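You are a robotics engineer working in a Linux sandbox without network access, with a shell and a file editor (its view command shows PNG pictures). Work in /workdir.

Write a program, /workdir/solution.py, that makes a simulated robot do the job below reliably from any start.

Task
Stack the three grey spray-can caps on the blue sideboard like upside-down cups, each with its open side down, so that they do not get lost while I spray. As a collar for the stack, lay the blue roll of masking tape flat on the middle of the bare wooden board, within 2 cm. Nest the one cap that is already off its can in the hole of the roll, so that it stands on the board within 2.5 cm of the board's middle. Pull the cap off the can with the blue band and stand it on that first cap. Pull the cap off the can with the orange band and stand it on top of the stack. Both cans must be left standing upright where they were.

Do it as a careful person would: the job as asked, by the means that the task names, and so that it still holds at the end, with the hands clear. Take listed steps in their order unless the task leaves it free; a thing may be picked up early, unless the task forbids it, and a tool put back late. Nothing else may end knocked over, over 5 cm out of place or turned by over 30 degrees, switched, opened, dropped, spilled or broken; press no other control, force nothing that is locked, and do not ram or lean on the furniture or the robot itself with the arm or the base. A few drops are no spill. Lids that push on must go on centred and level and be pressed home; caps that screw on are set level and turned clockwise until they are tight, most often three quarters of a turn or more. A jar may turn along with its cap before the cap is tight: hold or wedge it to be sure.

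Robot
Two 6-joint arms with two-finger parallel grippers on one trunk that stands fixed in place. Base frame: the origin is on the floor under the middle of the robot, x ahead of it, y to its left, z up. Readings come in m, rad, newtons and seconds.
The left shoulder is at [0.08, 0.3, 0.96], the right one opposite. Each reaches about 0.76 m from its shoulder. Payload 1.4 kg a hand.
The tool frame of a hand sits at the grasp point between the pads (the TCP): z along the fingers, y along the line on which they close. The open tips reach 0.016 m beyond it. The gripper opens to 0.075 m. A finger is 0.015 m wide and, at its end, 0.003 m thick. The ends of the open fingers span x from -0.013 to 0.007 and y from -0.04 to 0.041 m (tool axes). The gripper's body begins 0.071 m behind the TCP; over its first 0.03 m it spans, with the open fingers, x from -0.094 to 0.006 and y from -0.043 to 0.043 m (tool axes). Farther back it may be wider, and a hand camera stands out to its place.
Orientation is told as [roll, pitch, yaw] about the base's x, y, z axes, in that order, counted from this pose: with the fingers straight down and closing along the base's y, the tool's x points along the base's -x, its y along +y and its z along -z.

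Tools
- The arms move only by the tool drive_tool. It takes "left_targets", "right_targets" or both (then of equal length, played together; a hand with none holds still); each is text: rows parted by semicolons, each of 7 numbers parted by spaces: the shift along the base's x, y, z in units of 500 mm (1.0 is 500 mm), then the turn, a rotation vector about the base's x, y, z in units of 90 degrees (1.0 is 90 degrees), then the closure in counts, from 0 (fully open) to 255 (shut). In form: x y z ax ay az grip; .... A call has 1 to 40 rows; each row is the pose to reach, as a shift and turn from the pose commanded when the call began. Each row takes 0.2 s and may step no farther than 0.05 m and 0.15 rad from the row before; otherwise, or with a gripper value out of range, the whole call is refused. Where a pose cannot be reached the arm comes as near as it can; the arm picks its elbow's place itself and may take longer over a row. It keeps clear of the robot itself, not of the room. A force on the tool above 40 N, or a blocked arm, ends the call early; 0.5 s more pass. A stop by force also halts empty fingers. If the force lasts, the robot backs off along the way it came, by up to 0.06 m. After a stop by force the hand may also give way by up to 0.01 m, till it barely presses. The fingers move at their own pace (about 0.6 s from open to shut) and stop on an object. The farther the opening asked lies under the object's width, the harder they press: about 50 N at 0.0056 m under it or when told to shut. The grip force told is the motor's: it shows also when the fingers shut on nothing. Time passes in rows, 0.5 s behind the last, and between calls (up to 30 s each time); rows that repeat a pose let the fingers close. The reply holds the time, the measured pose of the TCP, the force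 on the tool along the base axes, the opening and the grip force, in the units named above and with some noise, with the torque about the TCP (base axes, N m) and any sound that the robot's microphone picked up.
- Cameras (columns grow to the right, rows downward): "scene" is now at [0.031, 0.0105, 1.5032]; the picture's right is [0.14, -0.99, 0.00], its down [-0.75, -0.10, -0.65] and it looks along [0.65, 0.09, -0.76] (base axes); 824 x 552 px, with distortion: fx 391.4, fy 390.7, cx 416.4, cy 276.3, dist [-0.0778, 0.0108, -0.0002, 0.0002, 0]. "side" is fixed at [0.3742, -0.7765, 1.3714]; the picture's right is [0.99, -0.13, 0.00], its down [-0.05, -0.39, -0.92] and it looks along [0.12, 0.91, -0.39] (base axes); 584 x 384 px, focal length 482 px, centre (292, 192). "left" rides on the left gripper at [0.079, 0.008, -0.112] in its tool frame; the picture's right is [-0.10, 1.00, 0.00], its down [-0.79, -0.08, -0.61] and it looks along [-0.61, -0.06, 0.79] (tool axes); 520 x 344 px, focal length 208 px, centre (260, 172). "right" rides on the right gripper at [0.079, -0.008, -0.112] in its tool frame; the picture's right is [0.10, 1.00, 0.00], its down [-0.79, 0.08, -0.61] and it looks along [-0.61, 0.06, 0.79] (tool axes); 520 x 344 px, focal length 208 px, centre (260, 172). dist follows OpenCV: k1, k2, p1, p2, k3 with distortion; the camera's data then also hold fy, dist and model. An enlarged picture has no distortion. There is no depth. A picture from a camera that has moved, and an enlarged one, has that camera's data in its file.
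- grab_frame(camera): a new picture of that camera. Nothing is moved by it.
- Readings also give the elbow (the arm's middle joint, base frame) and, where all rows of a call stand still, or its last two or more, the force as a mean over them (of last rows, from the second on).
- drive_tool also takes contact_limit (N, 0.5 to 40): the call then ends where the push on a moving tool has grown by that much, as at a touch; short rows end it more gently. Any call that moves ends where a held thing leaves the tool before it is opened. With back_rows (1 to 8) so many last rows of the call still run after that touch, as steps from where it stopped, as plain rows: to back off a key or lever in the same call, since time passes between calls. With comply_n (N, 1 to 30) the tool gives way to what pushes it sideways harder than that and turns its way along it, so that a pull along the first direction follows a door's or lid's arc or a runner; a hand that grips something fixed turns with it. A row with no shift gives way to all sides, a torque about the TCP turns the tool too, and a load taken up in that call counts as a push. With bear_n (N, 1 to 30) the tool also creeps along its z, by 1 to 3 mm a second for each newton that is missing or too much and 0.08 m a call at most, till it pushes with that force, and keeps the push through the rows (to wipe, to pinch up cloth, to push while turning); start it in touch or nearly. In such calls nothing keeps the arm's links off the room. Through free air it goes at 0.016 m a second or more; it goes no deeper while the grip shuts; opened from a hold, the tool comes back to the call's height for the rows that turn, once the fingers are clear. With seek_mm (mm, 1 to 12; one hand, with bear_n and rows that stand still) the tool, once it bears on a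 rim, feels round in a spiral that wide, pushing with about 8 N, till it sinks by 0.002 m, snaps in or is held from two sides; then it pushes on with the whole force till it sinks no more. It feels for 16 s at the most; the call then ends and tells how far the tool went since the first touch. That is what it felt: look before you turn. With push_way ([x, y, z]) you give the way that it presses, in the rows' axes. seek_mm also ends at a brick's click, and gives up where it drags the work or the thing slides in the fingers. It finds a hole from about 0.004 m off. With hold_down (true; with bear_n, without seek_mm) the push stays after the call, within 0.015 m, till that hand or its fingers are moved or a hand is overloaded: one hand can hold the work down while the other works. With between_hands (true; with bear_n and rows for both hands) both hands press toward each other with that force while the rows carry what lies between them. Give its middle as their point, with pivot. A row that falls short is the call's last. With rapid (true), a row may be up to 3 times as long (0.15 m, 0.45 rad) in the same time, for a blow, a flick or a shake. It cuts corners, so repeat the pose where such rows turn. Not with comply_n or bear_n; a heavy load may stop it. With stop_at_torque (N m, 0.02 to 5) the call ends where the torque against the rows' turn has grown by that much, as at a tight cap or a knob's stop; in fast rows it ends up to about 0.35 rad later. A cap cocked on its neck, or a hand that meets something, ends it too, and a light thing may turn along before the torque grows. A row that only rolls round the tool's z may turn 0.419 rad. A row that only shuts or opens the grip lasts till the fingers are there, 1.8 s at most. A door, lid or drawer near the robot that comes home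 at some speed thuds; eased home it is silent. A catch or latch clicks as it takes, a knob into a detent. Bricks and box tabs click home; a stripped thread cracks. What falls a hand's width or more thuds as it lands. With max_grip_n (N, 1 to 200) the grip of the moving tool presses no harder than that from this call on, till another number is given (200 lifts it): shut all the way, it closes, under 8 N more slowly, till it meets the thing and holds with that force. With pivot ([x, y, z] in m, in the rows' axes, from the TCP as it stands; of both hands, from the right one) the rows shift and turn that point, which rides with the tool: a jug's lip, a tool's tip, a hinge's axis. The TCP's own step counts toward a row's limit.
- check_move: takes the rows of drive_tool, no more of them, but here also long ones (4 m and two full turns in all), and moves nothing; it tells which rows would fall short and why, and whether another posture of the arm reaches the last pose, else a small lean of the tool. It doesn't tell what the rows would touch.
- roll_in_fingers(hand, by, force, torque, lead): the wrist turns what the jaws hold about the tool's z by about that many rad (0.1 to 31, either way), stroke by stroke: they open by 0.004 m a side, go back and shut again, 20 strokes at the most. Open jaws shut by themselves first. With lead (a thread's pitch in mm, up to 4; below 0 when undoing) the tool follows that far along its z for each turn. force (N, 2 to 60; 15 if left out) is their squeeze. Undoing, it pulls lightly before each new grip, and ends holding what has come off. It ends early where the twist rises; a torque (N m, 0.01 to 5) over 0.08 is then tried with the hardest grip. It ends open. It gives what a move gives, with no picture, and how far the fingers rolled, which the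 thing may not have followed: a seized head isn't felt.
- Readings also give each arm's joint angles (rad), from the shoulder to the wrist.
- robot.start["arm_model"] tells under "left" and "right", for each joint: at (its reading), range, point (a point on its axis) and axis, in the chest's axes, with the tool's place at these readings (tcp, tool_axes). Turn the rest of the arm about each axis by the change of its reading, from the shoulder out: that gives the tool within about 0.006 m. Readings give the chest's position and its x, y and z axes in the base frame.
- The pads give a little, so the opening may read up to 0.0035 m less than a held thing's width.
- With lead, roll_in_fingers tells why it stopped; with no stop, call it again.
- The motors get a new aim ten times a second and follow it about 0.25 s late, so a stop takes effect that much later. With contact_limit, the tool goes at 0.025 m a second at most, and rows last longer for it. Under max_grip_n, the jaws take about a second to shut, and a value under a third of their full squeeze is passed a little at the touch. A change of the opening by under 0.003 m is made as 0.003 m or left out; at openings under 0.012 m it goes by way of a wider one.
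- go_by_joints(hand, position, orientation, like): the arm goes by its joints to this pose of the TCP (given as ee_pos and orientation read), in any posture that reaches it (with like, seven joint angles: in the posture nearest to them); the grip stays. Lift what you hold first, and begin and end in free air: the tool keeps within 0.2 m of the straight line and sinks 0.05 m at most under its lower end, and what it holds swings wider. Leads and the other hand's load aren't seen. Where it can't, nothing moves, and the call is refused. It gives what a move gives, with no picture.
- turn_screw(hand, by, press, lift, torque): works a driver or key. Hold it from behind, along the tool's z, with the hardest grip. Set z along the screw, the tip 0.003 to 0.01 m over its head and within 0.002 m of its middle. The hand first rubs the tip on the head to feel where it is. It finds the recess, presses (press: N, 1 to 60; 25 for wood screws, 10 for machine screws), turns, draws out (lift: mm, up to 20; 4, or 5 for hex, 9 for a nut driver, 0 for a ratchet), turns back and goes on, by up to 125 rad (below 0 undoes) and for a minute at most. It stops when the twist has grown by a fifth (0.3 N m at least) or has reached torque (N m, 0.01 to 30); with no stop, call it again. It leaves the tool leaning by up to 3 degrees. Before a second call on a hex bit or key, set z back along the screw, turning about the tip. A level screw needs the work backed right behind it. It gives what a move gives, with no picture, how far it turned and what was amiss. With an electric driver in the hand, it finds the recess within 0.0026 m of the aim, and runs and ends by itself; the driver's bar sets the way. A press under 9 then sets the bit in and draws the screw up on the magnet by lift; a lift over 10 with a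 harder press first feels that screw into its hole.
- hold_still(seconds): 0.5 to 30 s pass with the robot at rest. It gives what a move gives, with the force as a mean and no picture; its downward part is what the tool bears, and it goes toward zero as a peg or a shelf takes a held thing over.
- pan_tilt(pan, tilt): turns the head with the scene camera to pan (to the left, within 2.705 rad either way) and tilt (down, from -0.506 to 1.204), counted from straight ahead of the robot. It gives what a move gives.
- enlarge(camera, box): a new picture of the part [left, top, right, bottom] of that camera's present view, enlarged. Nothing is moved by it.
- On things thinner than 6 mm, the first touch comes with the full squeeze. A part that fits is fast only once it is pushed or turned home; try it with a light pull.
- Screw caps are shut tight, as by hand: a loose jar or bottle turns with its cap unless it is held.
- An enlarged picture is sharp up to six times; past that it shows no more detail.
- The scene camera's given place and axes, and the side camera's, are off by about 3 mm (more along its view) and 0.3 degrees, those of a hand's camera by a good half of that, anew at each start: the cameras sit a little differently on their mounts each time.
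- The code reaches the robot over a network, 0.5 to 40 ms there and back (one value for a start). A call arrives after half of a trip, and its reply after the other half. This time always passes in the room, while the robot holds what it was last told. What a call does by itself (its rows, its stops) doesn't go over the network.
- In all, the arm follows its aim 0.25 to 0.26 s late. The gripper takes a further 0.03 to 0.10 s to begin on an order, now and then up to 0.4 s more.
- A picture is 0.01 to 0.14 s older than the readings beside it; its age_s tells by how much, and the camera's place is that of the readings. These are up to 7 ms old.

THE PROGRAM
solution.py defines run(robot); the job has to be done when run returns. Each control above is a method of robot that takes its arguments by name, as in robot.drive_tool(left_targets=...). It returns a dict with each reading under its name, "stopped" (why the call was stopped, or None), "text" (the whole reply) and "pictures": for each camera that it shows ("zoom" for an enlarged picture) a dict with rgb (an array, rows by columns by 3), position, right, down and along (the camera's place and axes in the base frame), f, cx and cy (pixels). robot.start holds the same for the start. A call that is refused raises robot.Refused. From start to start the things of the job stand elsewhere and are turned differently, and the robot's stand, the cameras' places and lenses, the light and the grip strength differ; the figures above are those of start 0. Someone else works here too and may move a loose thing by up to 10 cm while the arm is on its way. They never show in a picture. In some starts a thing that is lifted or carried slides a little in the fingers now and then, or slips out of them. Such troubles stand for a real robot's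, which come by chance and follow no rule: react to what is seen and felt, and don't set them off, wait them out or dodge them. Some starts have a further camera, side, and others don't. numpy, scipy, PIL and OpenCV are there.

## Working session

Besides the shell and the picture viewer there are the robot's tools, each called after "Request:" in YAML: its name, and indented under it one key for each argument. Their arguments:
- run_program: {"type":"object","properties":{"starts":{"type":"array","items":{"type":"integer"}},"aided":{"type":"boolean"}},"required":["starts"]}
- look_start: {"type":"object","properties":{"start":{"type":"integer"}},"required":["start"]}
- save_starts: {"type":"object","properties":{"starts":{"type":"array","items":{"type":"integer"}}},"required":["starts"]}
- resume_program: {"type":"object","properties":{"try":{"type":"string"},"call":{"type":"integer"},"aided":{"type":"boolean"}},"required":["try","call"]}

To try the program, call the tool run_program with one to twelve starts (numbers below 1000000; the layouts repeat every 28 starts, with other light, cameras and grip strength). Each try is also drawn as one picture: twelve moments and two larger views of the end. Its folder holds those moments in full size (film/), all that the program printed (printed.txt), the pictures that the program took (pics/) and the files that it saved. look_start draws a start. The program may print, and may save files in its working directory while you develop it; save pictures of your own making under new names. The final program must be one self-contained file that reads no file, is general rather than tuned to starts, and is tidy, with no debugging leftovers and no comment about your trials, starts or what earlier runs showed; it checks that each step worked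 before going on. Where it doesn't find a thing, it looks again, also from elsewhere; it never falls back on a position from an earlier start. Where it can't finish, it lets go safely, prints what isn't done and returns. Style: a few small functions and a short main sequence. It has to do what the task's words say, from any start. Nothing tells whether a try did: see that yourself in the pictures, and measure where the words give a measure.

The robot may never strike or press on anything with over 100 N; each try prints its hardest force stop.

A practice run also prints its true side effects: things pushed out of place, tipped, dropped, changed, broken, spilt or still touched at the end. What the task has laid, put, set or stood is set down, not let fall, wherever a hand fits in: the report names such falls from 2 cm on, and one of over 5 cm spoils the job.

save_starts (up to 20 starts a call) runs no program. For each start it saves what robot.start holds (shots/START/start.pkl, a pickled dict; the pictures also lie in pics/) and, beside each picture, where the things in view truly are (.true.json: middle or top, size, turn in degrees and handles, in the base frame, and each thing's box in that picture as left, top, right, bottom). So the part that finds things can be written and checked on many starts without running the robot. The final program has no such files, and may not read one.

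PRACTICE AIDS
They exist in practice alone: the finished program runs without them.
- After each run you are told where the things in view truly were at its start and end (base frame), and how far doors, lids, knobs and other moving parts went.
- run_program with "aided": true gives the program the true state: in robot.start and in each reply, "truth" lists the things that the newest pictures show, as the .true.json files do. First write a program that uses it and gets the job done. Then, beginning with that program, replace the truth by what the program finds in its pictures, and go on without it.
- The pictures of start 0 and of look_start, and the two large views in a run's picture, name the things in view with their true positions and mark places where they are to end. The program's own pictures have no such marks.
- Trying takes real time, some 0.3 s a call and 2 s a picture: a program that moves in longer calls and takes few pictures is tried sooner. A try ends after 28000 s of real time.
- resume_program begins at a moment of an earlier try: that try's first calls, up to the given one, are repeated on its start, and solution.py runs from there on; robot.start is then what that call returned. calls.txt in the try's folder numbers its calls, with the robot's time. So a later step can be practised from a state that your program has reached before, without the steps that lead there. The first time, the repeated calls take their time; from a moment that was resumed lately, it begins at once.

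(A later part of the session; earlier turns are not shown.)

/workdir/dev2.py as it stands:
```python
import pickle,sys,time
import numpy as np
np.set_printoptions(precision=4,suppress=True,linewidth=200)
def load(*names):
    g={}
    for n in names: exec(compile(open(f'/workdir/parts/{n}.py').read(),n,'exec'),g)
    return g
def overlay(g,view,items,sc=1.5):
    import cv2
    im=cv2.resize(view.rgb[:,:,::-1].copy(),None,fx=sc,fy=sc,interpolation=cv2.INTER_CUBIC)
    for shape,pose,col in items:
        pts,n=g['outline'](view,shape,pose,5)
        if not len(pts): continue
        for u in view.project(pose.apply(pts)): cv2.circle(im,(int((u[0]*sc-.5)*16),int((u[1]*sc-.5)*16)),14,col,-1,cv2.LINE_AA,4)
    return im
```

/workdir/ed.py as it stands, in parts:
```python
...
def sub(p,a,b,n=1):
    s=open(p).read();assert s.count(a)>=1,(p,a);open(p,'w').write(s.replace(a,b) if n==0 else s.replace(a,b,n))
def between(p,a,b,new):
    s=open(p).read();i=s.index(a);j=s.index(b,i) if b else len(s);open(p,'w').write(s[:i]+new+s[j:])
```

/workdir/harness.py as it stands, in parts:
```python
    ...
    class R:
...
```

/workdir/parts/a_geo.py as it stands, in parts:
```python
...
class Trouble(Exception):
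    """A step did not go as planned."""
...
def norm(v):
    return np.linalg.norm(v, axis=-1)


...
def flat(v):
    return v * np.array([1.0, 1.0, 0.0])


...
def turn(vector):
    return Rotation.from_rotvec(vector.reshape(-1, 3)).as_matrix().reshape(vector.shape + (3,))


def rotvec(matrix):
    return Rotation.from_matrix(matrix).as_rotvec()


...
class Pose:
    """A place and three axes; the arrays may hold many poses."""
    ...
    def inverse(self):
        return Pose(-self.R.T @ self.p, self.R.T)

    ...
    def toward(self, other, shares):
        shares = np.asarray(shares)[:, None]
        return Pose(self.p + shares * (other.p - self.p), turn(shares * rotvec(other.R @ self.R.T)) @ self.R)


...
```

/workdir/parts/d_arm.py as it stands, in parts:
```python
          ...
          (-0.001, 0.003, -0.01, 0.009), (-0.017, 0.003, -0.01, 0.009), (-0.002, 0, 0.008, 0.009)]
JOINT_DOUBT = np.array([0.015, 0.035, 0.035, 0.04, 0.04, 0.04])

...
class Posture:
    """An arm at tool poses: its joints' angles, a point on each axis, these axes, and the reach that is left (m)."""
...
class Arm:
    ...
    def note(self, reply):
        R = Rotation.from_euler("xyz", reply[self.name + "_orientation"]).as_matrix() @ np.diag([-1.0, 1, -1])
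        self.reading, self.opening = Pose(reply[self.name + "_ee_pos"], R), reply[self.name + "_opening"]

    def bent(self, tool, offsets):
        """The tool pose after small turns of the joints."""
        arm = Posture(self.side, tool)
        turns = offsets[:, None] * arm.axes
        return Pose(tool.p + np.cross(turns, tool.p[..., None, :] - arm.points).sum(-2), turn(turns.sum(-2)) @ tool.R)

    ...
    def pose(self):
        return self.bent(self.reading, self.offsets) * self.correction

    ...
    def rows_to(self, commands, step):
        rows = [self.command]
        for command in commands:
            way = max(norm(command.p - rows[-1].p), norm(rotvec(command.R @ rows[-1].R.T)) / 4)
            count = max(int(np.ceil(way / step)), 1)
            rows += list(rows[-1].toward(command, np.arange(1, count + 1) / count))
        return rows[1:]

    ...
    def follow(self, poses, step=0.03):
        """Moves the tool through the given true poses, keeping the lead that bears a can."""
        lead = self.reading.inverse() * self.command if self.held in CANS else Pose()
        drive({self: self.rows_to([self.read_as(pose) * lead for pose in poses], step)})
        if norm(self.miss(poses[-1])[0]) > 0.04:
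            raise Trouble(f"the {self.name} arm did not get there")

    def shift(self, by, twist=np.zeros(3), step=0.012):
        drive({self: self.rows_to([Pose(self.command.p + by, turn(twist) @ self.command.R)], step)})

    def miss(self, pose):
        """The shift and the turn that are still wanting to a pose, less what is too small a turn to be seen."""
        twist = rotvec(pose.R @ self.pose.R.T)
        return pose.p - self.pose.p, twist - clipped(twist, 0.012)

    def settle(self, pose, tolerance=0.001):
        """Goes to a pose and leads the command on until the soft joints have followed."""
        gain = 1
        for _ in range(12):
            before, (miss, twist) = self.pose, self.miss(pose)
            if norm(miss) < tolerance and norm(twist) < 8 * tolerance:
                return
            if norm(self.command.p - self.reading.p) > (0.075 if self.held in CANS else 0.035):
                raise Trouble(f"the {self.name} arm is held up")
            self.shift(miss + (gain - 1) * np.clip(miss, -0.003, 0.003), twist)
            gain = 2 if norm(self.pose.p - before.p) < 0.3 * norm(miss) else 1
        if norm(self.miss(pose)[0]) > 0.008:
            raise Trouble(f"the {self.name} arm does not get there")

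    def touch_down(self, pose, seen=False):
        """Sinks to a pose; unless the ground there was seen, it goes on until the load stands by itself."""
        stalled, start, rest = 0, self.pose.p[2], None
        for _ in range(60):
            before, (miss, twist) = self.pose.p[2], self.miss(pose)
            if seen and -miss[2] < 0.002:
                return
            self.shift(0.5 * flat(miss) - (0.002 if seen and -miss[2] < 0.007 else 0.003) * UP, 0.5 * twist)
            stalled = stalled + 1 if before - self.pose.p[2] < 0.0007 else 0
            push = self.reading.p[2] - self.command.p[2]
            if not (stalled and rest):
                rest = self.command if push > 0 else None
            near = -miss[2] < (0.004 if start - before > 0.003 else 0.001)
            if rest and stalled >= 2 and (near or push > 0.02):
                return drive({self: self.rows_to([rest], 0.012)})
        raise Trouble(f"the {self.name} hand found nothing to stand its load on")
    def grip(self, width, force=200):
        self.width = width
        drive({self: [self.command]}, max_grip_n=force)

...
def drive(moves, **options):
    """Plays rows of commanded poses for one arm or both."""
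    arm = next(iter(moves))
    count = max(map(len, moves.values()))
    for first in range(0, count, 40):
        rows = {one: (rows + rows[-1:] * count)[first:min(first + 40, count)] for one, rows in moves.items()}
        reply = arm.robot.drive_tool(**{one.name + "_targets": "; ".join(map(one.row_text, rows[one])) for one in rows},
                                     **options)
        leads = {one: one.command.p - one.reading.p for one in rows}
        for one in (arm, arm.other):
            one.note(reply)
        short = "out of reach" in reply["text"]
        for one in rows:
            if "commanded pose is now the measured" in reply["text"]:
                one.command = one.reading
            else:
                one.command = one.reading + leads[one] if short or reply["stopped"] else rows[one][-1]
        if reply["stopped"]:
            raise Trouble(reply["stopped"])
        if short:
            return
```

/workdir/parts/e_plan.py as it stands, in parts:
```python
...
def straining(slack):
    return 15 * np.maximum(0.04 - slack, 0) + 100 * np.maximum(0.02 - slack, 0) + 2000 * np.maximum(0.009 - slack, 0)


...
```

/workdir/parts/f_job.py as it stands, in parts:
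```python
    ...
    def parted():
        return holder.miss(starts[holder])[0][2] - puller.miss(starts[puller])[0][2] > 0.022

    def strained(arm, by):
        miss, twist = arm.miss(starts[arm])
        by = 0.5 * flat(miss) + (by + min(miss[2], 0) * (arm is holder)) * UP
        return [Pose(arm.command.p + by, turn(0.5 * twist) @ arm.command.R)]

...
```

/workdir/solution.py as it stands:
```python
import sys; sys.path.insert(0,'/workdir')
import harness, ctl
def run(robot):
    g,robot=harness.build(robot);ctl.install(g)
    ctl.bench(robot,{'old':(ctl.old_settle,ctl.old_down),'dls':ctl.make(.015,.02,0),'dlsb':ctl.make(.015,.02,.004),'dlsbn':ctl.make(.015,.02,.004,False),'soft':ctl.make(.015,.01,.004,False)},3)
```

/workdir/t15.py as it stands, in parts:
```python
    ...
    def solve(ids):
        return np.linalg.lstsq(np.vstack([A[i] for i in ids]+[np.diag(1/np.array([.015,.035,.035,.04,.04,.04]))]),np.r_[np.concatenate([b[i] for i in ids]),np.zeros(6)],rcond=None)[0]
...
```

```bash
cd /workdir && cat parts/f_job.py
```

```text
# ---------------------------------------------------------------- handling things

TAPE_GRIPS = [Grip(0.023, (30, 70), 45, [(0.015, 0.055), (0, 0.026)], way * 0.047, 0.042, 30, (0.012, 0.03))
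              for way in (1, -1)]
LOOSE_GRIP = Grip(0.045, (46, 70), 56, [(0.06, 0.04), (0.03, 0.012)], force=15, back=0.003)
PULL_GRIP = Grip(0.036, (44, 60), 54, [(0.07, 0.015), (0.035, 0.003)], force=200, back=0.003)
CAN_GRIP = Grip(0.11, (82, 88), 86, [(0.075, 0.02), (0.04, 0.005)], force=200)
HOVER = Grip(0.13, (40, 60), 50, [], back=0.06)


def park_pose(arm):
    place = np.array([0.3, 0.42 * arm.side, 1.08])
    return Pose(place, tool_axes(heading(arm, place), 1.05))


def unfold(arms):
    """Lifts both hands from between the things and takes them out of the head camera's way."""
    drive({arm: arm.rows_to([Pose([*arm.pose.p[:2], 1.07], tool_axes(0, 0.6)), park_pose(arm)], 0.025) for arm in arms})
    for arm in arms:
        arm.calibrate()


def park(arm):
    if norm(arm.pose.p - park_pose(arm).p) > 0.05:
        travel(arm, park_pose(arm))


def take_bearings(arms, world):
    """Learns the offsets of the joints from looks at the roll and the board in several postures."""
    tape, board = world.tape, world.board
    for arm in arms:
        arm.forget()
        for shape, thing, lean in [(TAPE, tape, 0), (TAPE, tape, -0.8), (TAPE, tape, 0.6), (BOARD, board, 0)]:
            facing = heading(arm, thing.p) + lean * arm.side
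            cost, (tool,) = agree_on(Site(arm, HOVER, thing.p, world.posts(), facing=facing, leeway=20 if lean else 40))
            if cost < 0.8 or not arm.offsets.any():
                travel(arm, tool)
                arm.learn(shape, thing)
        park(arm)
    world.survey()
    if max(norm(world.tape.p - tape.p), norm(world.board.p - board.p)) > 0.008:
        raise Trouble("the roll or the board has moved meanwhile")
    world.has_bearings = True


def approach(arm, tool, shape, thing):
    """Goes to a pose short of a thing and sees from there where it truly is."""
    travel(arm, tool)
    if arm.held:
        arm.check_hold()
    arm.sight(shape, thing, 0.025)


def shut_on(arm, shape, thing, grip, tool):
    """Steers the fingers round a thing by the hand's camera and shuts them."""
    arm.width = grip.width
    approach(arm, backed(tool, *grip.stages[0]), shape, thing)
    arm.way = grip
    for stage in [*grip.stages[1:], (0, 0)]:
        for _ in range(3):
            arm.settle(backed(tool, *stage), 0.0015)
            if arm.sight(shape, thing) < 0.002:
                break
    arm.grip(0, grip.force)
    if not grip.holds[0] < arm.opening < grip.holds[1]:
        raise Trouble("the fingers did not shut on the thing")


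def take(arm, shape, thing, grip, tool):
    shut_on(arm, shape, thing, grip, tool)
    arm.held, arm.held_at = shape, arm.pose.inverse() * thing
    arm.check_hold()


def lift(arm, height):
    arm.settle(arm.pose + height * UP, 0.004)
    arm.check_hold()


def righting(arm, tool):
    """The turn from a tool pose that makes the held thing upright."""
    return rotvec(swing(tool.R @ arm.held_at.R[:, 2], UP))


def tool_for(arm, foot, tool, most=0.15):
    """The pose near the given one in which the held thing stands at a place, righted by a limited turn."""
    R = turn(clipped(righting(arm, tool), most)) @ tool.R
    load = Pose(R=R) * arm.held_at
    return Pose(foot - flat(load.p) - load.apply(arm.held.hull)[:, 2].min() * UP, R)


def aim(arm, foot, tool):
    """The pose in which the held thing stands upright at a place, if the hold still allows that."""
    if norm(righting(arm, tool)) > 0.2:
        raise Trouble(f"the thing has turned in the {arm.name} hand")
    return tool_for(arm, foot, tool)


def let_go(arm):
    """Opens the fingers and draws them back the way they came."""
    grip, arm.held, arm.way = arm.way, None, None
    arm.grip(grip.width)
    raised = arm.reading + 0.008 * UP
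    drive({arm: arm.rows_to([raised, backed(raised, *grip.stages[0])], 0.008)})


def free_spots(world, posts, radius):
    """Places on the open middle of the sideboard, where both hands can work."""
    spots = lattice(ALONG_TOP, [0.04, 0.2], [0.04, 0.04]) + [max(world.front, 0.4) + 0.04, 0, TABLE]
    gaps = gap_to_posts(spots[:, None], radius, posts)
    return spots[gaps >= min(0.03, gaps.max())]


def put_aside(arm):
    """Stands the held cap or roll on a free spot from which either hand can take it."""
    world, grip, posts = arm.world, arm.way, arm.world.posts()
    leaning = 8 * abs(grip.tilts - level_numbers(tool_for(arm, UP, arm.pose, np.pi))[4])
    site = min((Site(arm, grip, spot, posts) for spot in free_spots(world, posts, arm.held.radius)),
               key=lambda site: (site.costs + leaning).min() + abs(site.foot[1])
               + sum(Site(one, LOOSE_GRIP, site.foot, posts).costs.min() for one in (arm, arm.other)))
    tool = site.pose((site.costs + leaning).argmin())
    travel(arm, tool_for(arm, site.foot + 0.035 * UP, tool, 0.06), 0.02)
    with suppress(Trouble):
        arm.check_hold()
    arm.touch_down(tool_for(arm, site.foot, tool, 0.06))
    if arm.held is CAP:
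        world.loose.append(Pose(site.foot))
    else:
        world.tape = Pose(site.foot)
    let_go(arm)


# ---------------------------------------------------------------- the cans

def can_site(arm, foot, posts, **how):
    return Site(arm, CAN_GRIP, foot, posts, CAN.post(foot), **how)


def take_can(arm, name, tool):
    can = arm.world.cans[name]
    take(arm, arm.world.can_shape(name), can, CAN_GRIP, tool)
    arm.world.homes.setdefault(name, can)


def stand_can(arm, foot=None, tool=None):
    """Stands the held can at a place, or where it is, and keeps it in the fingers."""
    foot = arm.world.ground((arm.pose * arm.held_at).p) if foot is None else foot
    arm.touch_down(tool_for(arm, foot, tool or arm.pose))


def carry_can(arm, name, foot, tool):
    """Carries the held can low over the top and stands it at a place."""
    del arm.world.cans[name]
    try:
        lift(arm, 0.022)
        arm.follow(route(arm, aim(arm, foot + 0.026 * UP, tool)), 0.015)
        arm.check_hold()
        stand_can(arm, foot, tool)
    finally:
        arm.world.cans[name] = Pose(flat((arm.pose * arm.held_at).p) + TABLE * UP)
    if (arm.pose * arm.held_at).p[2] > TABLE + 0.018:
        raise Trouble("the can has slid in the fingers")


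def move_can(arms, world, name, place):
    can = world.cans[name]
    posts = world.posts(without=[can])
    _, (pick, put), arm = cheapest((*agree_on(can_site(arm, can.p, posts), can_site(arm, place.p, posts)), arm)
                                   for arm in arms)
    take_can(arm, name, pick)
    carry_can(arm, name, place.p, put)
    let_go(arm)


def make_room(arm, tools):
    """Stands a can aside for a while if the arm would brush it in one of these poses; tells whether it did."""
    world, arms = arm.world, (arm, arm.other)
    centres, radii = (np.concatenate(part) for part in zip(*(arm.balls(tool)[:2] for tool in tools)))
    for name, can in world.cans.items():
        if gap_to_posts(centres, radii, world.can_shape(name).post(can.p)) < 0.006:
            posts = world.posts(without=[can])
            spots = lattice(ALONG_TOP, [0.09, 0.15], [0.03, 0.03]) + can.p
            spots = spots[world.is_bare(spots, 0.05) & (abs(spots[:, 1]) > 0.2)]
            if len(spots):
                _, spot = cheapest((crowding(gap_to_posts(centres, radii, CAN.post(spot)) - 0.04) + 3 * norm(spot - can.p)
                                    + min(can_site(one, spot, posts).costs.min() for one in arms), spot) for spot in spots)
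                world.lay_bys[name] = Pose(spot)
                move_can(arms, world, name, Pose(spot))
                return True
    return False


# ---------------------------------------------------------------- the roll and the stack

def lay_tape(arms, world):
    tape, goal = world.tape, world.board.p + BOARD_H * UP
    posts = world.posts(without=[tape])
    _, (pick, put), arm, grip = cheapest(
        (*agree_on(Site(arm, grip, tape.p, posts), Site(arm, grip, goal, posts[posts[:, 3] > goal[2]])), arm, grip)
        for arm in arms for grip in TAPE_GRIPS)
    if make_room(arm, [pick, put]):
        return
    take(arm, TAPE, tape, grip, pick)
    world.tape = None
    lift(arm, 0.035)
    approach(arm, backed(aim(arm, goal, put), 0.03, 0.04), BOARD, world.board)
    arm.settle(aim(arm, goal + 0.016 * UP, put), 0.003)
    arm.check_hold()
    arm.sight(BOARD, world.board)
    arm.touch_down(aim(arm, goal, put))
    world.tape = Pose(goal)
    let_go(arm)


def stack_site(arm, grip):
    world = arm.world
    foot = world.stack[-1].p + CAP_H * UP if world.stack else world.tape.p
    return Site(arm, grip, foot, world.posts(without=world.stack + world.loose + [world.tape]))


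def stack_cap(arm, put):
    """Stands the held cap in the roll or on the top cap."""
    world = arm.world
    under = world.stack[-1] if world.stack else world.tape
    base = Shape(CAP.hull, collar=world.tape.p - under.p) if world.stack else TAPE
    rim = under.p + base.height * UP
    foot = rim if world.stack else under.p
    approach(arm, backed(aim(arm, rim, put), 0.06, 0.035), base, under)
    for gap, tolerance in [(0.022, 0.006), (0.012 if world.stack else 0.007, 0.002)]:
        for _ in range(5):
            arm.settle(aim(arm, rim + gap * UP, put), 0.6 * tolerance)
            arm.check_hold()
            arm.sight(base, under)
            if norm(arm.miss(aim(arm, rim + gap * UP, put))[0]) < tolerance:
                break
    arm.touch_down(aim(arm, foot, put), seen=True)
    world.stack.append(Pose(foot))
    let_go(arm)


def stack_loose_cap(arms, world):
    cap = world.loose[0]
    posts = world.posts(without=[cap])
    _, (pick, put), arm = cheapest((*agree_on(Site(arm, LOOSE_GRIP, cap.p, posts), stack_site(arm, LOOSE_GRIP)), arm)
                                   for arm in arms)
    if make_room(arm, [pick, put]):
        return
    take(arm, CAP, cap, LOOSE_GRIP, pick)
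    world.loose.remove(cap)
    lift(arm, 0.035)
    stack_cap(arm, put)


def unstack_cap(arms, world):
    cap = world.stack[-1]
    posts = world.posts(without=world.stack + [world.tape])
    _, (pick,), arm = cheapest((*agree_on(Site(arm, LOOSE_GRIP, cap.p, posts)), arm) for arm in arms)
    take(arm, CAP, cap, LOOSE_GRIP, pick)
    world.stack.pop()
    lift(arm, 0.04)
    put_aside(arm)


# ---------------------------------------------------------------- pulling the caps off

def plan_pull(holder, puller, can, berth):
    """A work spot, the holder's poses at the can, there and at the berth, and the puller's on the cap and the stack."""
    posts = holder.world.posts(without=[can])
    here, back = (can_site(holder, place.p, posts) for place in (can, berth))
    stack = stack_site(puller, PULL_GRIP)
    direct = stack.costs.min() < min(3, 1 + min(stack_site(arm, LOOSE_GRIP).costs.min() for arm in (holder, puller)))
    plans = []
    for spot, yaw in product(free_spots(holder.world, posts, CAP_R), -holder.side * np.radians([65, 80, 95])):
        cost, holding = agree_on(here, can_site(holder, spot, posts, facing=yaw, leeway=0, stages=[(0, 0.03)]), back)
        cap = Site(puller, PULL_GRIP, spot + CAN_RIM * UP, posts, other=holder.balls(holding[1])[:2],
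                   facing=yaw + holder.side * np.pi, leeway=35, stages=[*PULL_GRIP.stages, (0, 0.07)])
        more, (pull, put) = agree_on(cap, stack if direct else cap)
        plans.append((cost + more + 4 * abs(spot[1]) + norm(spot - can.p), spot, *holding, pull, put if direct else None))
    return cheapest(plans)[1:]


def pull_apart(holder, puller):
    """Draws the cap up ever harder, at last with a tug, while the other hand keeps the can down; both stay level."""
    starts = {arm: arm.pose for arm in (holder, puller)}
    rests = {arm: arm.command for arm in (holder, puller)}

    def parted():
        return holder.miss(starts[holder])[0][2] - puller.miss(starts[puller])[0][2] > 0.022

    def strained(arm, by):
        miss, twist = arm.miss(starts[arm])
        by = 0.5 * flat(miss) + (by + min(miss[2], 0) * (arm is holder)) * UP
        return [Pose(arm.command.p + by, turn(0.5 * twist) @ arm.command.R)]

    with suppress(Trouble):
        for _ in range(30):
            if not parted() and puller.command.p[2] - puller.reading.p[2] < 0.092:
                drive({holder: strained(holder, -0.003), puller: strained(puller, 0.005)})
        if not parted():
            drive({arm: [arm.command + step * count * UP for count in (0.5, 1.5, 2.5)]
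                   for arm, step in ((holder, -0.03), (puller, 0.045))})
    done = parted()
    if done:
        rests[puller] = puller.read_as(starts[puller] + max(0.06, puller.pose.p[2] - starts[puller].p[2]) * UP)
    drive({arm: arm.rows_to([rest], 0.015) for arm, rest in rests.items()})
    if not done:
        raise Trouble("the cap does not come off")


def uncap(arms, world, name):
    can = world.cans[name]
    berth = world.lay_bys.get(name, world.homes.get(name, can))
    holder, puller = sorted(arms, key=lambda arm: norm(berth.p - shoulder_axis(arm.side)))
    spot, pick, hold, back, pull, put = plan_pull(holder, puller, can, berth)
    take_can(holder, name, pick)
    carry_can(holder, name, spot, hold)
    can = world.cans[name]
    shut_on(puller, CAN_TOP, can, PULL_GRIP, pull + (can.p - spot))
    puller.held_at = puller.pose.inverse() * (can + CAN_RIM * UP)
    pull_apart(holder, puller)
    world.capped[name], holder.held, puller.held = False, BARE_CAN, CAP
    puller.check_hold()
    aside = can.p + [0, 0.13 * puller.side, 0.26]
    travel(puller, Pose(aside, tool_axes(heading(puller, aside), level_numbers(pull)[4])))
    carry_can(holder, name, berth.p, back)
    let_go(holder)
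    park(holder)
    if put is None:
        put_aside(puller)
    else:
        stack_cap(puller, put)


# ---------------------------------------------------------------- the job

def next_step(arms, world):
    """The first part of the job that is not done, and what does it."""
    if not world.has_bearings:
        return "the hands have not found their bearings", lambda: take_bearings(arms, world)
    for name, home in world.homes.items():
        berth = home if len(world.stack) == 3 else world.lay_bys.get(name, home)
        if not world.capped[name] and norm(world.cans[name].p - berth.p) > 0.02:
            return f"the can with the {name} band is not back in its place", lambda: move_can(arms, world, name, berth)
    if world.missing_caps():
        raise Trouble("not all caps were found")
    if norm(flat(world.tape.p - world.board.p)) > (0.018 if world.stack else 0.013):
        return "the roll is not on the board's middle", lambda: (unstack_cap if world.stack else lay_tape)(arms, world)
    if world.loose:
        return "a loose cap is not stacked", lambda: stack_loose_cap(arms, world)
    for name in ("blue", "orange"):
        if world.capped[name]:
            return f"the can with the {name} band still has its cap", lambda: uncap(arms, world, name)
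    return None, None


def free_hands(arms):
    """Puts down whatever the hands still hold and takes them clear."""
    for arm in arms:
        if arm.way and (not arm.held or arm.opening < arm.way.holds[0]):
            let_go(arm)
    for arm in arms:
        if arm.held in CANS:
            stand_can(arm)
            let_go(arm)
    for arm in sorted(arms, key=lambda arm: arm.held is not None):
        if arm.held:
            arm.shift(0.03 * UP)
            put_aside(arm)
        park(arm)


def run(robot):
    world = World(robot)
    arms = left, right = Arm(robot, world, "left"), Arm(robot, world, "right")
    left.other, right.other = right, left
    wanting = "the things were not found"
    for _ in range(40):
        try:
            free_hands(arms) if world.board else unfold(arms)
            world.survey()
            wanting, step = next_step(arms, world)
            if step is None:
                return print("The caps are stacked in the roll and both cans are in their places.")
            step()
            world.attempt = 0
        except (Trouble, robot.Refused) as trouble:
            print(f"Setback: {trouble}.")
            world.attempt += 1
            if world.attempt > 8:
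                break
    with suppress(Trouble, robot.Refused):
        free_hands(arms)
    print(f"The job is not done: {wanting}.")
```

```bash
cd /workdir && cat ctl.py; echo ------; cat harness.py; echo -----; cat stub_main.py; echo -----; cat ed.py; echo ----; cat lg.sh
```

```text
import numpy as np
def install(g):
    globals().update({k:v for k,v in g.items() if k not in('run','__builtins__')})
def raw(a,pose): return pose.p-a.pose.p, rotvec(pose.R@a.pose.R.T)
def ease(a,miss,twist,wt,lam):
    P=Posture(a.side,a.reading)
    E=np.c_[np.cross(P.axes,a.reading.p-P.points)/0.001,P.axes/wt]
    return np.linalg.solve(E@E.T+np.eye(6)/lam**2,E@np.r_[miss/0.001,twist/wt])
def old_settle(a,pose,tol,mon):
    gain=1
    for _ in range(12):
        before,(miss,twist)=a.pose,raw(a,pose)
        if norm(miss)<tol and norm(twist)<8*tol: return
        a.shift(miss+(gain-1)*np.clip(miss,-.003,.003),twist);mon()
        gain=2 if norm(a.pose.p-before.p)<.3*norm(miss) else 1
def old_down(a,pose,mon):
    for _ in range(30):
        miss,twist=raw(a,pose)
        if -miss[2]<.002: return
        a.shift(.5*flat(miss)-(.002 if -miss[2]<.007 else .003)*UP,.5*twist)
def make(wt,lam,boost,ff=True,gain=1):
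    def step(a,miss,twist,st,extra=np.zeros(3)):
        d=gain*ease(a,miss,twist,wt,lam);q=Posture(a.side,a.reading).angles
        if st: 
            stuck=((q-st[0])*np.sign(st[1])<.3*abs(st[1]))&(st[1]*d>0)
        else: stuck=np.zeros(6,bool)
        st[:]=[q,d]
        drive({a:[a.bent(a.command,d+stuck*np.clip(2*d,-boost,boost))+extra]})
    def settle(a,pose,tol,mon):
        st=[]
        for i in range(12):
            miss,twist=raw(a,pose)
            if norm(miss)<tol and norm(twist)<0.025: return
            if i==0 and norm(miss)>.014: a.shift(miss,twist)
            else: step(a,miss,twist,st)
            mon()
    def down(a,pose,mon):
        st=[]
        for _ in range(30):
            miss,twist=raw(a,pose)
            if -miss[2]<.002: return
            dz=-(.002 if -miss[2]<.007 else .003)*UP
            if ff: step(a,.7*flat(miss),.7*twist,st,dz)
            else: step(a,flat(miss)+dz,twist,st)
    return settle,down
def trial(a,goal,ctl,rnd):
    settle,down=ctl;n0=RR.n;low=[1]
    def mon(): low[0]=min(low[0],a.pose.p[2]-goal.p[2])
    a.follow([backed(goal,.06,.035)])
    for gap,tol,sp,sr in((.022,.0036,0,0),(.012,.0012,.002,.012),(.012,.0012,.0007,.009)):
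        goal=Pose(goal.p+rnd.normal(size=3)*sp,turn(rnd.normal(size=3)*sr*[1,1,0])@goal.R)
        settle(a,goal+gap*UP,tol,mon)
    n1=RR.n;down(a,goal,mon);miss,twist=raw(a,goal)
    return n1-n0,RR.n-n1,low[0]*1e3,norm(flat(miss))*1e3,-miss[2]*1e3,np.degrees(norm(flat(twist)))
def bench(robot,ctls,reps,slacks=(.018,.03,.07)):
    w=World(robot);arms=L,R=Arm(robot,w,'left'),Arm(robot,w,'right');L.other,R.other=R,L
    unfold(arms);out={}
    for a in arms:
        for sl in slacks:
            goal=min((level_pose(np.array([x,.12*a.side,1.03,-.3*a.side,1.1])) for x in np.arange(.5,.75,.002)),key=lambda T:abs(Posture(a.side,T+.022*UP).slack-sl)+(Posture(a.side,T).slack>.2))
            for r in range(reps):
                for name,c in ctls.items():
                    try: out.setdefault((sl,name),[]).append(trial(a,goal,c,np.random.default_rng(r+10*(a.side+1))))
                    except Trouble as t: say('fail',name,t)
                    if norm(a.command.p-a.reading.p)>.02: say('lost',name);a.command=a.reading
        a.follow([park_pose(a)])
    for k,v in out.items():
        v=np.array(v);say('res',k,'calls %.0f+%.0f'%tuple(v[:,:2].mean(0)),'low',np.sort(v[:,2]).round(),'lat',np.sort(v[:,3]).round(1),'z',v[:,4].min().round(),'tilt %.1f %.1f'%(v[:,5].mean(),v[:,5].max()))
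------
"""dev only: builds the module from parts and logs what it does"""
import glob,pickle,time,numpy as np,cv2,os
from dev2 import overlay
np.set_printoptions(precision=4,suppress=True,linewidth=200)
def build(robot,verbose=True):
    g={}
    for f in sorted(glob.glob('/workdir/parts/*.py')): exec(compile(open(f).read(),f,'exec'),g)
    os.makedirs('fits',exist_ok=True)
    class R:
        Refused=robot.Refused;start=robot.start;n=0;truth=None;seen=None;known=[];t=0;last=None
        def __getattr__(s,name):
            def call(**k):
                r=getattr(robot,name)(**k);R.n+=1;R.t=r.get('time',R.t);R.last=r
                if r.get('truth'):
                    R.truth=r['truth'];T=things(R)
                    if T!=R.seen:
                        new=[t for t in T if t not in R.known];R.known+=new;R.seen=T
                        if new:say('    T',*new)
                if r.get('stopped'):say('STOP',r['stopped'])
                for l in r['text'].split('\n'):
                    if 'out of reach' in l or 'short' in l: say('SHORT',l[:150])
                    if 'sound' in l or 'heard' in l: say('SOUND',l)
                return r
            return call
    log=open('log.txt','w')
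    def say(*a):
        print('#%d %.0fs'%(R.n,R.t),*a,flush=True,file=log)
        if a[0] in('STOP','TROUBLE') or a[0][:3] in('Set','The') or a[0][0] in 'TN' and a[0]!='TRUTH' or a[0]=='SOUND' and 'pop' not in a[1]:print('#%d'%R.n,*[str(x)[:110] for x in a])
    names={id(v):k for k,v in g.items() if isinstance(v,g['Shape'])}
    fit0=g['fit'];cnt=[0]
    def fit(view,shape,guess,doubt,*a):
        pose,q=fit0(view,shape,guess,doubt,*a);cnt[0]+=1
        tilt=np.degrees(np.arccos(min(1,pose.R[:,2]@guess.R[:,2])))
        say('  fit',names.get(id(shape),'held' if shape.collar is None else 'pile'),'scene' if view.camera.p[2]>1.3 else 'hand',pose.p.round(4),'d',((pose.p-guess.p)*1e3).round(1),'tilt %.1f q %.2f'%(tilt,q))
        cv2.imwrite('fits/%03d_%03d.jpg'%(R.n,cnt[0]),overlay(g,view,[(shape,guess,(0,0,255)),(shape,pose,(0,255,0))],1.0 if view.size[0]>600 else 1.5))
        return pose,q
    g['fit']=fit
    def wrap(name):
        f=g[name]
        def w(*a,**k):
            say('>',name,*[getattr(x,'name',x) for x in a if isinstance(x,(str,g['Arm']))]);return f(*a,**k)
        g[name]=w
    for n in('shut_on','take_bearings','lay_tape','stack_cap','stack_loose_cap','park','let_go','uncap','pull','set_down','stand_up','recover','carry_can','plan_pull','pull_apart','put_aside','move_can','unstack_cap','stand_can','turn_cap'):
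        if n in g: wrap(n)
    A=g['Arm'];s0=A.settle;g0=A.grip
    def settle(self,pose,*a,**k):
        n=R.n;s0(self,pose,*a,**k)
        say('  settle',self.name[0],pose.p.round(3),'yt',np.degrees(g['level_numbers'](pose)[3:]).round(0),'calls',R.n-n,'miss',((self.pose.p-pose.p)*1e3).round(1),'lead',((self.command.p-self.reading.p)*1e3).round(0),'slack %d'%(self.balls(pose)[2]*1e3))
    def grip(self,*a,**k):
        g0(self,*a,**k);say('  grip',self.name[0],a,'->',self.opening,R.last[self.name+'_grasp_force'])
    t0=A.touch_down
    def touch_down(self,pose,*a,**k):
        n=R.n;t0(self,pose,*a,**k)
        say('  down',self.name[0],'calls',R.n-n,'miss',((self.pose.p-pose.p)*1e3).round(1),'lead',((self.command.p-self.reading.p)*1e3).round(0),'F',R.last[self.name+'_ft_force'])
    A.touch_down=touch_down
    si0=A.sight
    def sight(self,*a,**k):
        r=si0(self,*a,**k)
        if len(a)>2: say('  corr',self.name[0],(self.correction.p*1e3).round(),np.degrees(g['rotvec'](self.correction.R)).round(1))
        return r
    A.sight=sight
    l0=A.learn
    def learn(self,*a):
        l0(self,*a);say('  offsets',self.name[0],np.degrees(self.offsets).round(1))
    A.learn=learn
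    r0=g['route']
    def route(arm,goal,*a):
        t=time.process_time();P=r0(arm,goal,*a);c=g['passage_cost'](arm,np.array([g['level_numbers'](p) for p in [arm.pose]+P]))
        say('  route',arm.name[0],goal.p.round(3),np.degrees(g['level_numbers'](goal)[3:]).round(),'n',len(P),'cost %.1f %.1f %.1f'%(c[0],c.max(),c[-1]),'cpu %.1f'%(time.process_time()-t));return P
    g['route']=route;g['print']=say
    d0=g['drive'];g['LOG']=[0]
    def drive(moves,**k):
        try: d0(moves,**k)
        finally:
          if g['LOG'][0] or len(moves)>1:
            for a in moves: say('    d',a.name[0],a.pose.p.round(4),'yt',np.degrees(g['level_numbers'](a.pose)[3:]).round(1),'lead',((a.command.p-a.reading.p)*1e3).round(0),np.degrees(g['rotvec'](a.command.R@a.reading.R.T)).round(1),'F',R.last.get(a.name+'_ft_force'),a.opening)
    g['drive']=drive
    A.settle=settle;A.grip=grip;g['say']=say;g['RR']=R
    W=g['World'];v0=W.survey
    def survey(self):
        v0(self);say('SURVEY board',self.board.p[:2],'tape',self.tape.p,'stack',[c.p for c in self.stack],'loose',[c.p for c in self.loose],{k:(c.p[:2],bool(self.capped[k])) for k,c in self.cans.items()})
        v=self.view;im=v.rgb[:,:,::-1].copy();im[self.unexplained>0]//=2
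        for x,y,r,top in self.clutter:
            a,b=v.project(np.array([[x,y,.8],[x,y,top]])).astype(int);cv2.line(im,tuple(a),tuple(b),(0,255,255),1);cv2.circle(im,tuple(a),2,(0,0,255),-1)
        cv2.imwrite('fits/%03d_survey.jpg'%R.n,im)
        if R.truth: say('TRUTH',things(R))
    W.survey=survey
    return g,R()
def things(R):
    t=R.truth;t=t['things'] if isinstance(t,dict) else t
    return [(x['name'][:6],x['centre'],x['tilt']) for x in t if x['name'] in('masking tape','bare sample board','lid','spray can')]
-----
import sys; sys.path.insert(0,'/workdir')
import harness
def run(robot):
    g,robot=harness.build(robot)
    g['run'](robot)
-----
A,B,C,D,E,F=['/workdir/parts/'+n+'.py' for n in 'a_geo b_vision c_survey d_arm e_plan f_job'.split()];H='/workdir/harness.py'
def sub(p,a,b,n=1):
    s=open(p).read();assert s.count(a)>=1,(p,a);open(p,'w').write(s.replace(a,b) if n==0 else s.replace(a,b,n))
def between(p,a,b,new):
    s=open(p).read();i=s.index(a);j=s.index(b,i) if b else len(s);open(p,'w').write(s[:i]+new+s[j:])
----
#!/bin/bash
# lg.sh run from to [grep -v pattern]
awk -v a=$2 -v b=$3 '{n=substr($1,2)+0} n>=a && n<=b' runs/$1/log.txt | grep -v TRUTH | grep -vE "${4:-zzzz}" | cut -c1-${5:-170}
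```

```bash
cd /workdir && cp -r parts parts_v3 && cp stub_main.py solution.py && cat > /tmp/e1.py <<'EOF'
import sys; sys.path.insert(0,'/workdir')
from ed import *
sub(D,'''        self.reading, self.opening = Pose(reply[self.name + "_ee_pos"], R), reply[self.name + "_opening"]
''','''        self.reading, self.opening = Pose(reply[self.name + "_ee_pos"], R), reply[self.name + "_opening"]
        self.steered = np.zeros((2, 6))
''')
sub(D,'''np.diag([-1.0, 1, -1])''','FLIP')
sub(D,'''JOINT_DOUBT = ''','''FLIP = np.diag([-1.0, 1, -1])
JOINT_DOUBT = ''')
between(D,'''        if norm(self.miss(poses[-1])[0]) > 0.04:''','''    def grip(self''','''        if norm(self.miss(poses[-1])[0]) > 0.04:
            self.give_up()

    def give_up(self):
        """Takes the command back to where the arm has got to."""
        self.command = self.reading
        angles = Rotation.from_matrix(self.command.R @ FLIP).as_euler("xyz")
        self.note(self.robot.go_by_joints(hand=self.name, position=self.command.p.tolist(), orientation=angles.tolist()))
        raise Trouble(f"the {self.name} arm did not get there")

    def shift(self, by, twist=np.zeros(3)):
        drive({self: self.rows_to([Pose(self.command.p + by, turn(twist) @ self.command.R)], 0.012)})

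    def steer(self, by, twist):
        """Leads the command on by the least turns of the joints; a joint that has stuck is led further."""
        arm, (angles, asked) = Posture(self.side, self.reading), self.steered
        effect = np.c_[np.cross(arm.axes, self.reading.p - arm.points) / 0.001, arm.axes / 0.015]
        turns = np.linalg.solve(effect @ effect.T + np.eye(6) / 0.02 ** 2, effect @ np.r_[by / 0.001, twist / 0.015])
        stuck = ((arm.angles - angles) * asked < 0.3 * asked ** 2) & (asked * turns > 0)
        drive({self: self.rows_to([self.bent(self.command, turns + stuck * np.clip(2 * turns, -0.004, 0.004))], 0.02)})
        self.steered = arm.angles, turns

    def miss(self, pose):
        """The shift and the turn that are still wanting to a pose."""
        return pose.p - self.pose.p, rotvec(pose.R @ self.pose.R.T)

    def settle(self, pose, tolerance):
        """Goes to a pose and leads the command on until the soft joints have followed."""
        for count in range(12):
            miss, twist = self.miss(pose)
            if norm(miss) < tolerance and norm(twist) < 0.025:
                return
            if norm(self.command.p - self.reading.p) > (0.075 if self.held in CANS else 0.04):
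                break
            (self.shift if count == 0 and norm(miss) > 0.014 else self.steer)(miss, twist)
        if norm(self.miss(pose)[0]) > 0.008:
            self.give_up()

    def touch_down(self, pose, seen=False):
        """Sinks to a pose; unless the ground there was seen, it goes on until the load stands by itself."""
        stalled, start, rest = 0, self.pose.p[2], None
        for _ in range(60):
            before, (miss, twist) = self.pose.p[2], self.miss(pose)
            if seen and -miss[2] < 0.002:
                return
            self.steer(flat(miss) - (0.002 if seen and -miss[2] < 0.007 else 0.003) * UP, twist)
            stalled = stalled + 1 if before - self.pose.p[2] < 0.0007 else 0
            push = self.reading.p[2] - self.command.p[2]
            if not (stalled and rest):
                rest = self.command if push > 0 else None
            near = -miss[2] < (0.004 if start - before > 0.003 else 0.001)
            if rest and stalled >= 2 and (near or push > 0.02):
                return drive({self: self.rows_to([rest], 0.012)})
        raise Trouble(f"the {self.name} hand found nothing to stand its load on")

''')
sub(D,'''leads = {one: one.command.p - one.reading.p for one in rows}''','''leads = {one: one.reading.inverse() * one.command for one in rows}''')
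sub(D,'one.reading + leads[one] if','one.reading * leads[one] if')
sub(E,'''15 * np.maximum(0.04 - slack, 0) + 100 * np.maximum(0.02 - slack, 0) + 2000 * np.maximum(0.009 - slack, 0)''',
 '''20 * np.maximum(0.05 - slack, 0) + 150 * np.maximum(0.028 - slack, 0) + 2000 * np.maximum(0.012 - slack, 0)''')
between(F,'''    def strained(arm, by):''','''    done = parted()''','''    def strained(arm, by):
        miss, twist = arm.miss(starts[arm])
        by = 0.5 * flat(miss) + (by + min(miss[2], 0) * (arm is holder)) * UP
        return [Pose(arm.command.p + by, turn(0.7 * twist) @ arm.command.R)]

    with suppress(Trouble, holder.robot.Refused):
        for _ in range(20):
            if not parted() and puller.command.p[2] - puller.reading.p[2] < 0.062:
                drive({holder: strained(holder, -0.0045), puller: strained(puller, 0.007)})
        for more in (0.4, 0.8, 1.2, 1.6, 2.0):
            if not parted():
                shares = 1 + more * np.array([0.25, 0.5, 0.75, 1, 1, 0.75, 0.5, 0.25, 0])
                drive({arm: list(arm.reading.toward(arm.command, shares)) for arm in starts})
''')
sub(F,'at last with a tug','at last in tugs')
EOF
python3 /tmp/e1.py; cat t21.py; cat t13.py; ls runs | tail -20; ls runs/029* | head -40
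```

```text
from t13 import *
import time
for s in map(int,sys.argv[1:]) if sys.argv[1:] else range(28):
    w,arms=world(s);w.tape=Pose(w.board.p+BOARD_H*UP);w.stack=[w.tape];w.loose=[];out='%2d'%s
    for name in ('blue','orange'):
        can=w.cans[name];holder,puller=sorted(arms,key=lambda arm: norm(can.p - shoulder_axis(arm.side)))
        t=time.time();spot,pick,hold,back,pull,put=plan_pull(holder,puller,can,can)
        posts=w.posts(without=[can])
        out+=' | %s %s spot %s hold y%d c%.1f pull y%d t%d c%.1f %s %.0fs'%(holder.name[0],can.p[:2],spot[:2].round(2),np.degrees(level_numbers(hold)[3]),pose_cost(holder,hold,posts),*np.degrees(level_numbers(pull)[3:]),pose_cost(puller,pull,posts,holder.balls(hold)[:2]),'D' if put else '-',time.time()-t)
        w.capped[name]=False;w.stack.append(w.stack[-1]+CAP_H*UP)
    print(out)
from dev2 import *
globals().update(load('a_geo','b_vision','c_survey','d_arm','e_plan','f_job'))
from t6 import lay
import lib_truth
class Rb: start=lib_truth.start(0)
def world(s):
    b,o,lid,tape,bd,cl,edge=lay(s);w=World(None);T=lib_truth.truth(s)
    yaw=np.radians([t['yaw'] for t in T if t['name']=='bare sample board'][0])
    w.board=Pose([*bd,.8],turn(yaw*UP));w.tape=Pose([*tape,.8]);w.loose=[Pose([*lid,.8])]
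    w.cans={'blue':Pose([*b,.8]),'orange':Pose([*o,.8])};w.capped={'blue':True,'orange':True};w.clutter=[tuple(c) for c in cl]
    w.front=min(b[0],o[0],lid[0],tape[0])
    arms=Arm(Rb,w,'left'),Arm(Rb,w,'right');arms[0].other,arms[1].other=arms[::-1]
    for a in arms:a.reading=a.command=park_pose(a)
    return w,arms
def desc(arm,cost,tool,posts):
    c,r,sl=arm.balls(tool);n=level_numbers(tool)
    return '%s c%4.1f y%3d t%2d s%3d g%3d f%3d'%(arm.name[0],min(cost,99),np.degrees(n[3]-heading(arm,tool.p)),np.degrees(n[4]).round(),sl*1e3,gap_to_posts(c,r,posts)*1e3,((c[:-16,2]-r[:-16]).min()-.8)*1e3)
if __name__=='__main__':
  a=world(0)[1][0];print(a.balls(level_pose(np.array([.65,-.071,.904,np.radians(-32),np.radians(59)])))[2])
  for s in range(28):
    w,arms=world(s);goal=w.board.p+BOARD_H*UP;posts=w.posts(without=[w.tape]);hi=posts[posts[:,3]>goal[2]];out='%2d'%s
    c,(pick,put),arm=min([(*agree_on(Site(a,g,w.tape.p,posts),Site(a,g,goal,hi)),a) for a in arms for g in TAPE_GRIPS],key=lambda p:p[0])
    out+=' '+desc(arm,c,put,hi);w.tape=Pose(goal);w.loose=[]
    for lv in range(3):
        c,(put,),arm=min([(*agree_on(stack_site(a,LOOSE_GRIP)),a) for a in arms],key=lambda p:p[0])
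        out+=' | '+desc(arm,c,put,w.posts(without=w.stack+[w.tape]));w.stack.append(Pose(goal+lv*CAP_H*UP))
        if lv<2:w.capped[['blue','orange'][lv]]=False
    print(out)
025_start13
025_start14
025_start15
025_start16
025_start17
025_start8
025_start9
026_start14
027_start14
028_start14
029_start10
029_start14
029_start15
029_start16
029_start5
029_start9
030_start14
031_start15
031_start9
032_start9
runs/029_start10:
calls.txt
film
film.png
fits
log.txt
pics
printed.txt
solution.py

runs/029_start14:
calls.txt
film
film.png
fits
log.txt
pics
printed.txt
solution.py

runs/029_start15:
calls.txt
film
film.png
fits
log.txt
pics
printed.txt
solution.py

runs/029_start16:
calls.txt
film
film.png
fits
log.txt
pics
printed.txt
solution.py
```

```bash
cd /workdir && grep -n "go_by_joints" -B6 -A6 runs/03*/solution.py | cut -c1-220 | head -60; python3 -c "
import pickle
s=pickle.load(open('shots/0/start.pkl','rb'));print(s.keys())"
```

```text
runs/030_start14/solution.py-23-        sh=np.r_[up,s,up[::-1][1:],1]
runs/030_start14/solution.py-24-        drive({arm:list(arm.reading.toward(arm.command,sh)) for arm in (holder,puller)})
runs/030_start14/solution.py-25-    say('Tugs over',parted())
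runs/030_start14/solution.py-26-    drive({holder:holder.rows_to([starts[holder]],0.015),puller:puller.rows_to([starts[puller]+0.07*UP],0.015)})
runs/030_start14/solution.py-27-    robot.grab_frame(camera='scene')
runs/030_start14/solution.py-28-    for d in (0,0.02):
runs/030_start14/solution.py:29:        r=robot.go_by_joints(hand='right',position=list(puller.reading.p+d*UP),orientation=RR.last['right_orientation'] if d==0 and 0 else list(Rotation.from_matrix(puller.reading.R@np.dia
runs/030_start14/solution.py-30-        say('Tgo',(np.array(r['right_ee_pos'])-puller.reading.p)*1e3,r['time']);print(r['text'][:600]);puller.note(r)
dict_keys(['stopped', 'text', 'time', 'left_ee_pos', 'left_orientation', 'left_ft_force', 'left_wrist_torque', 'left_opening', 'left_grasp_force', 'left_joint angles', 'left_elbow', 'right_ee_pos', 'right_orientation', 'right_ft_force', 'right_wrist_torque', 'right_opening', 'right_grasp_force', 'right_joint angles', 'right_elbow', 'chest position', 'chest axes', 'head pan, tilt', 'pictures', 'arm_model'])
```

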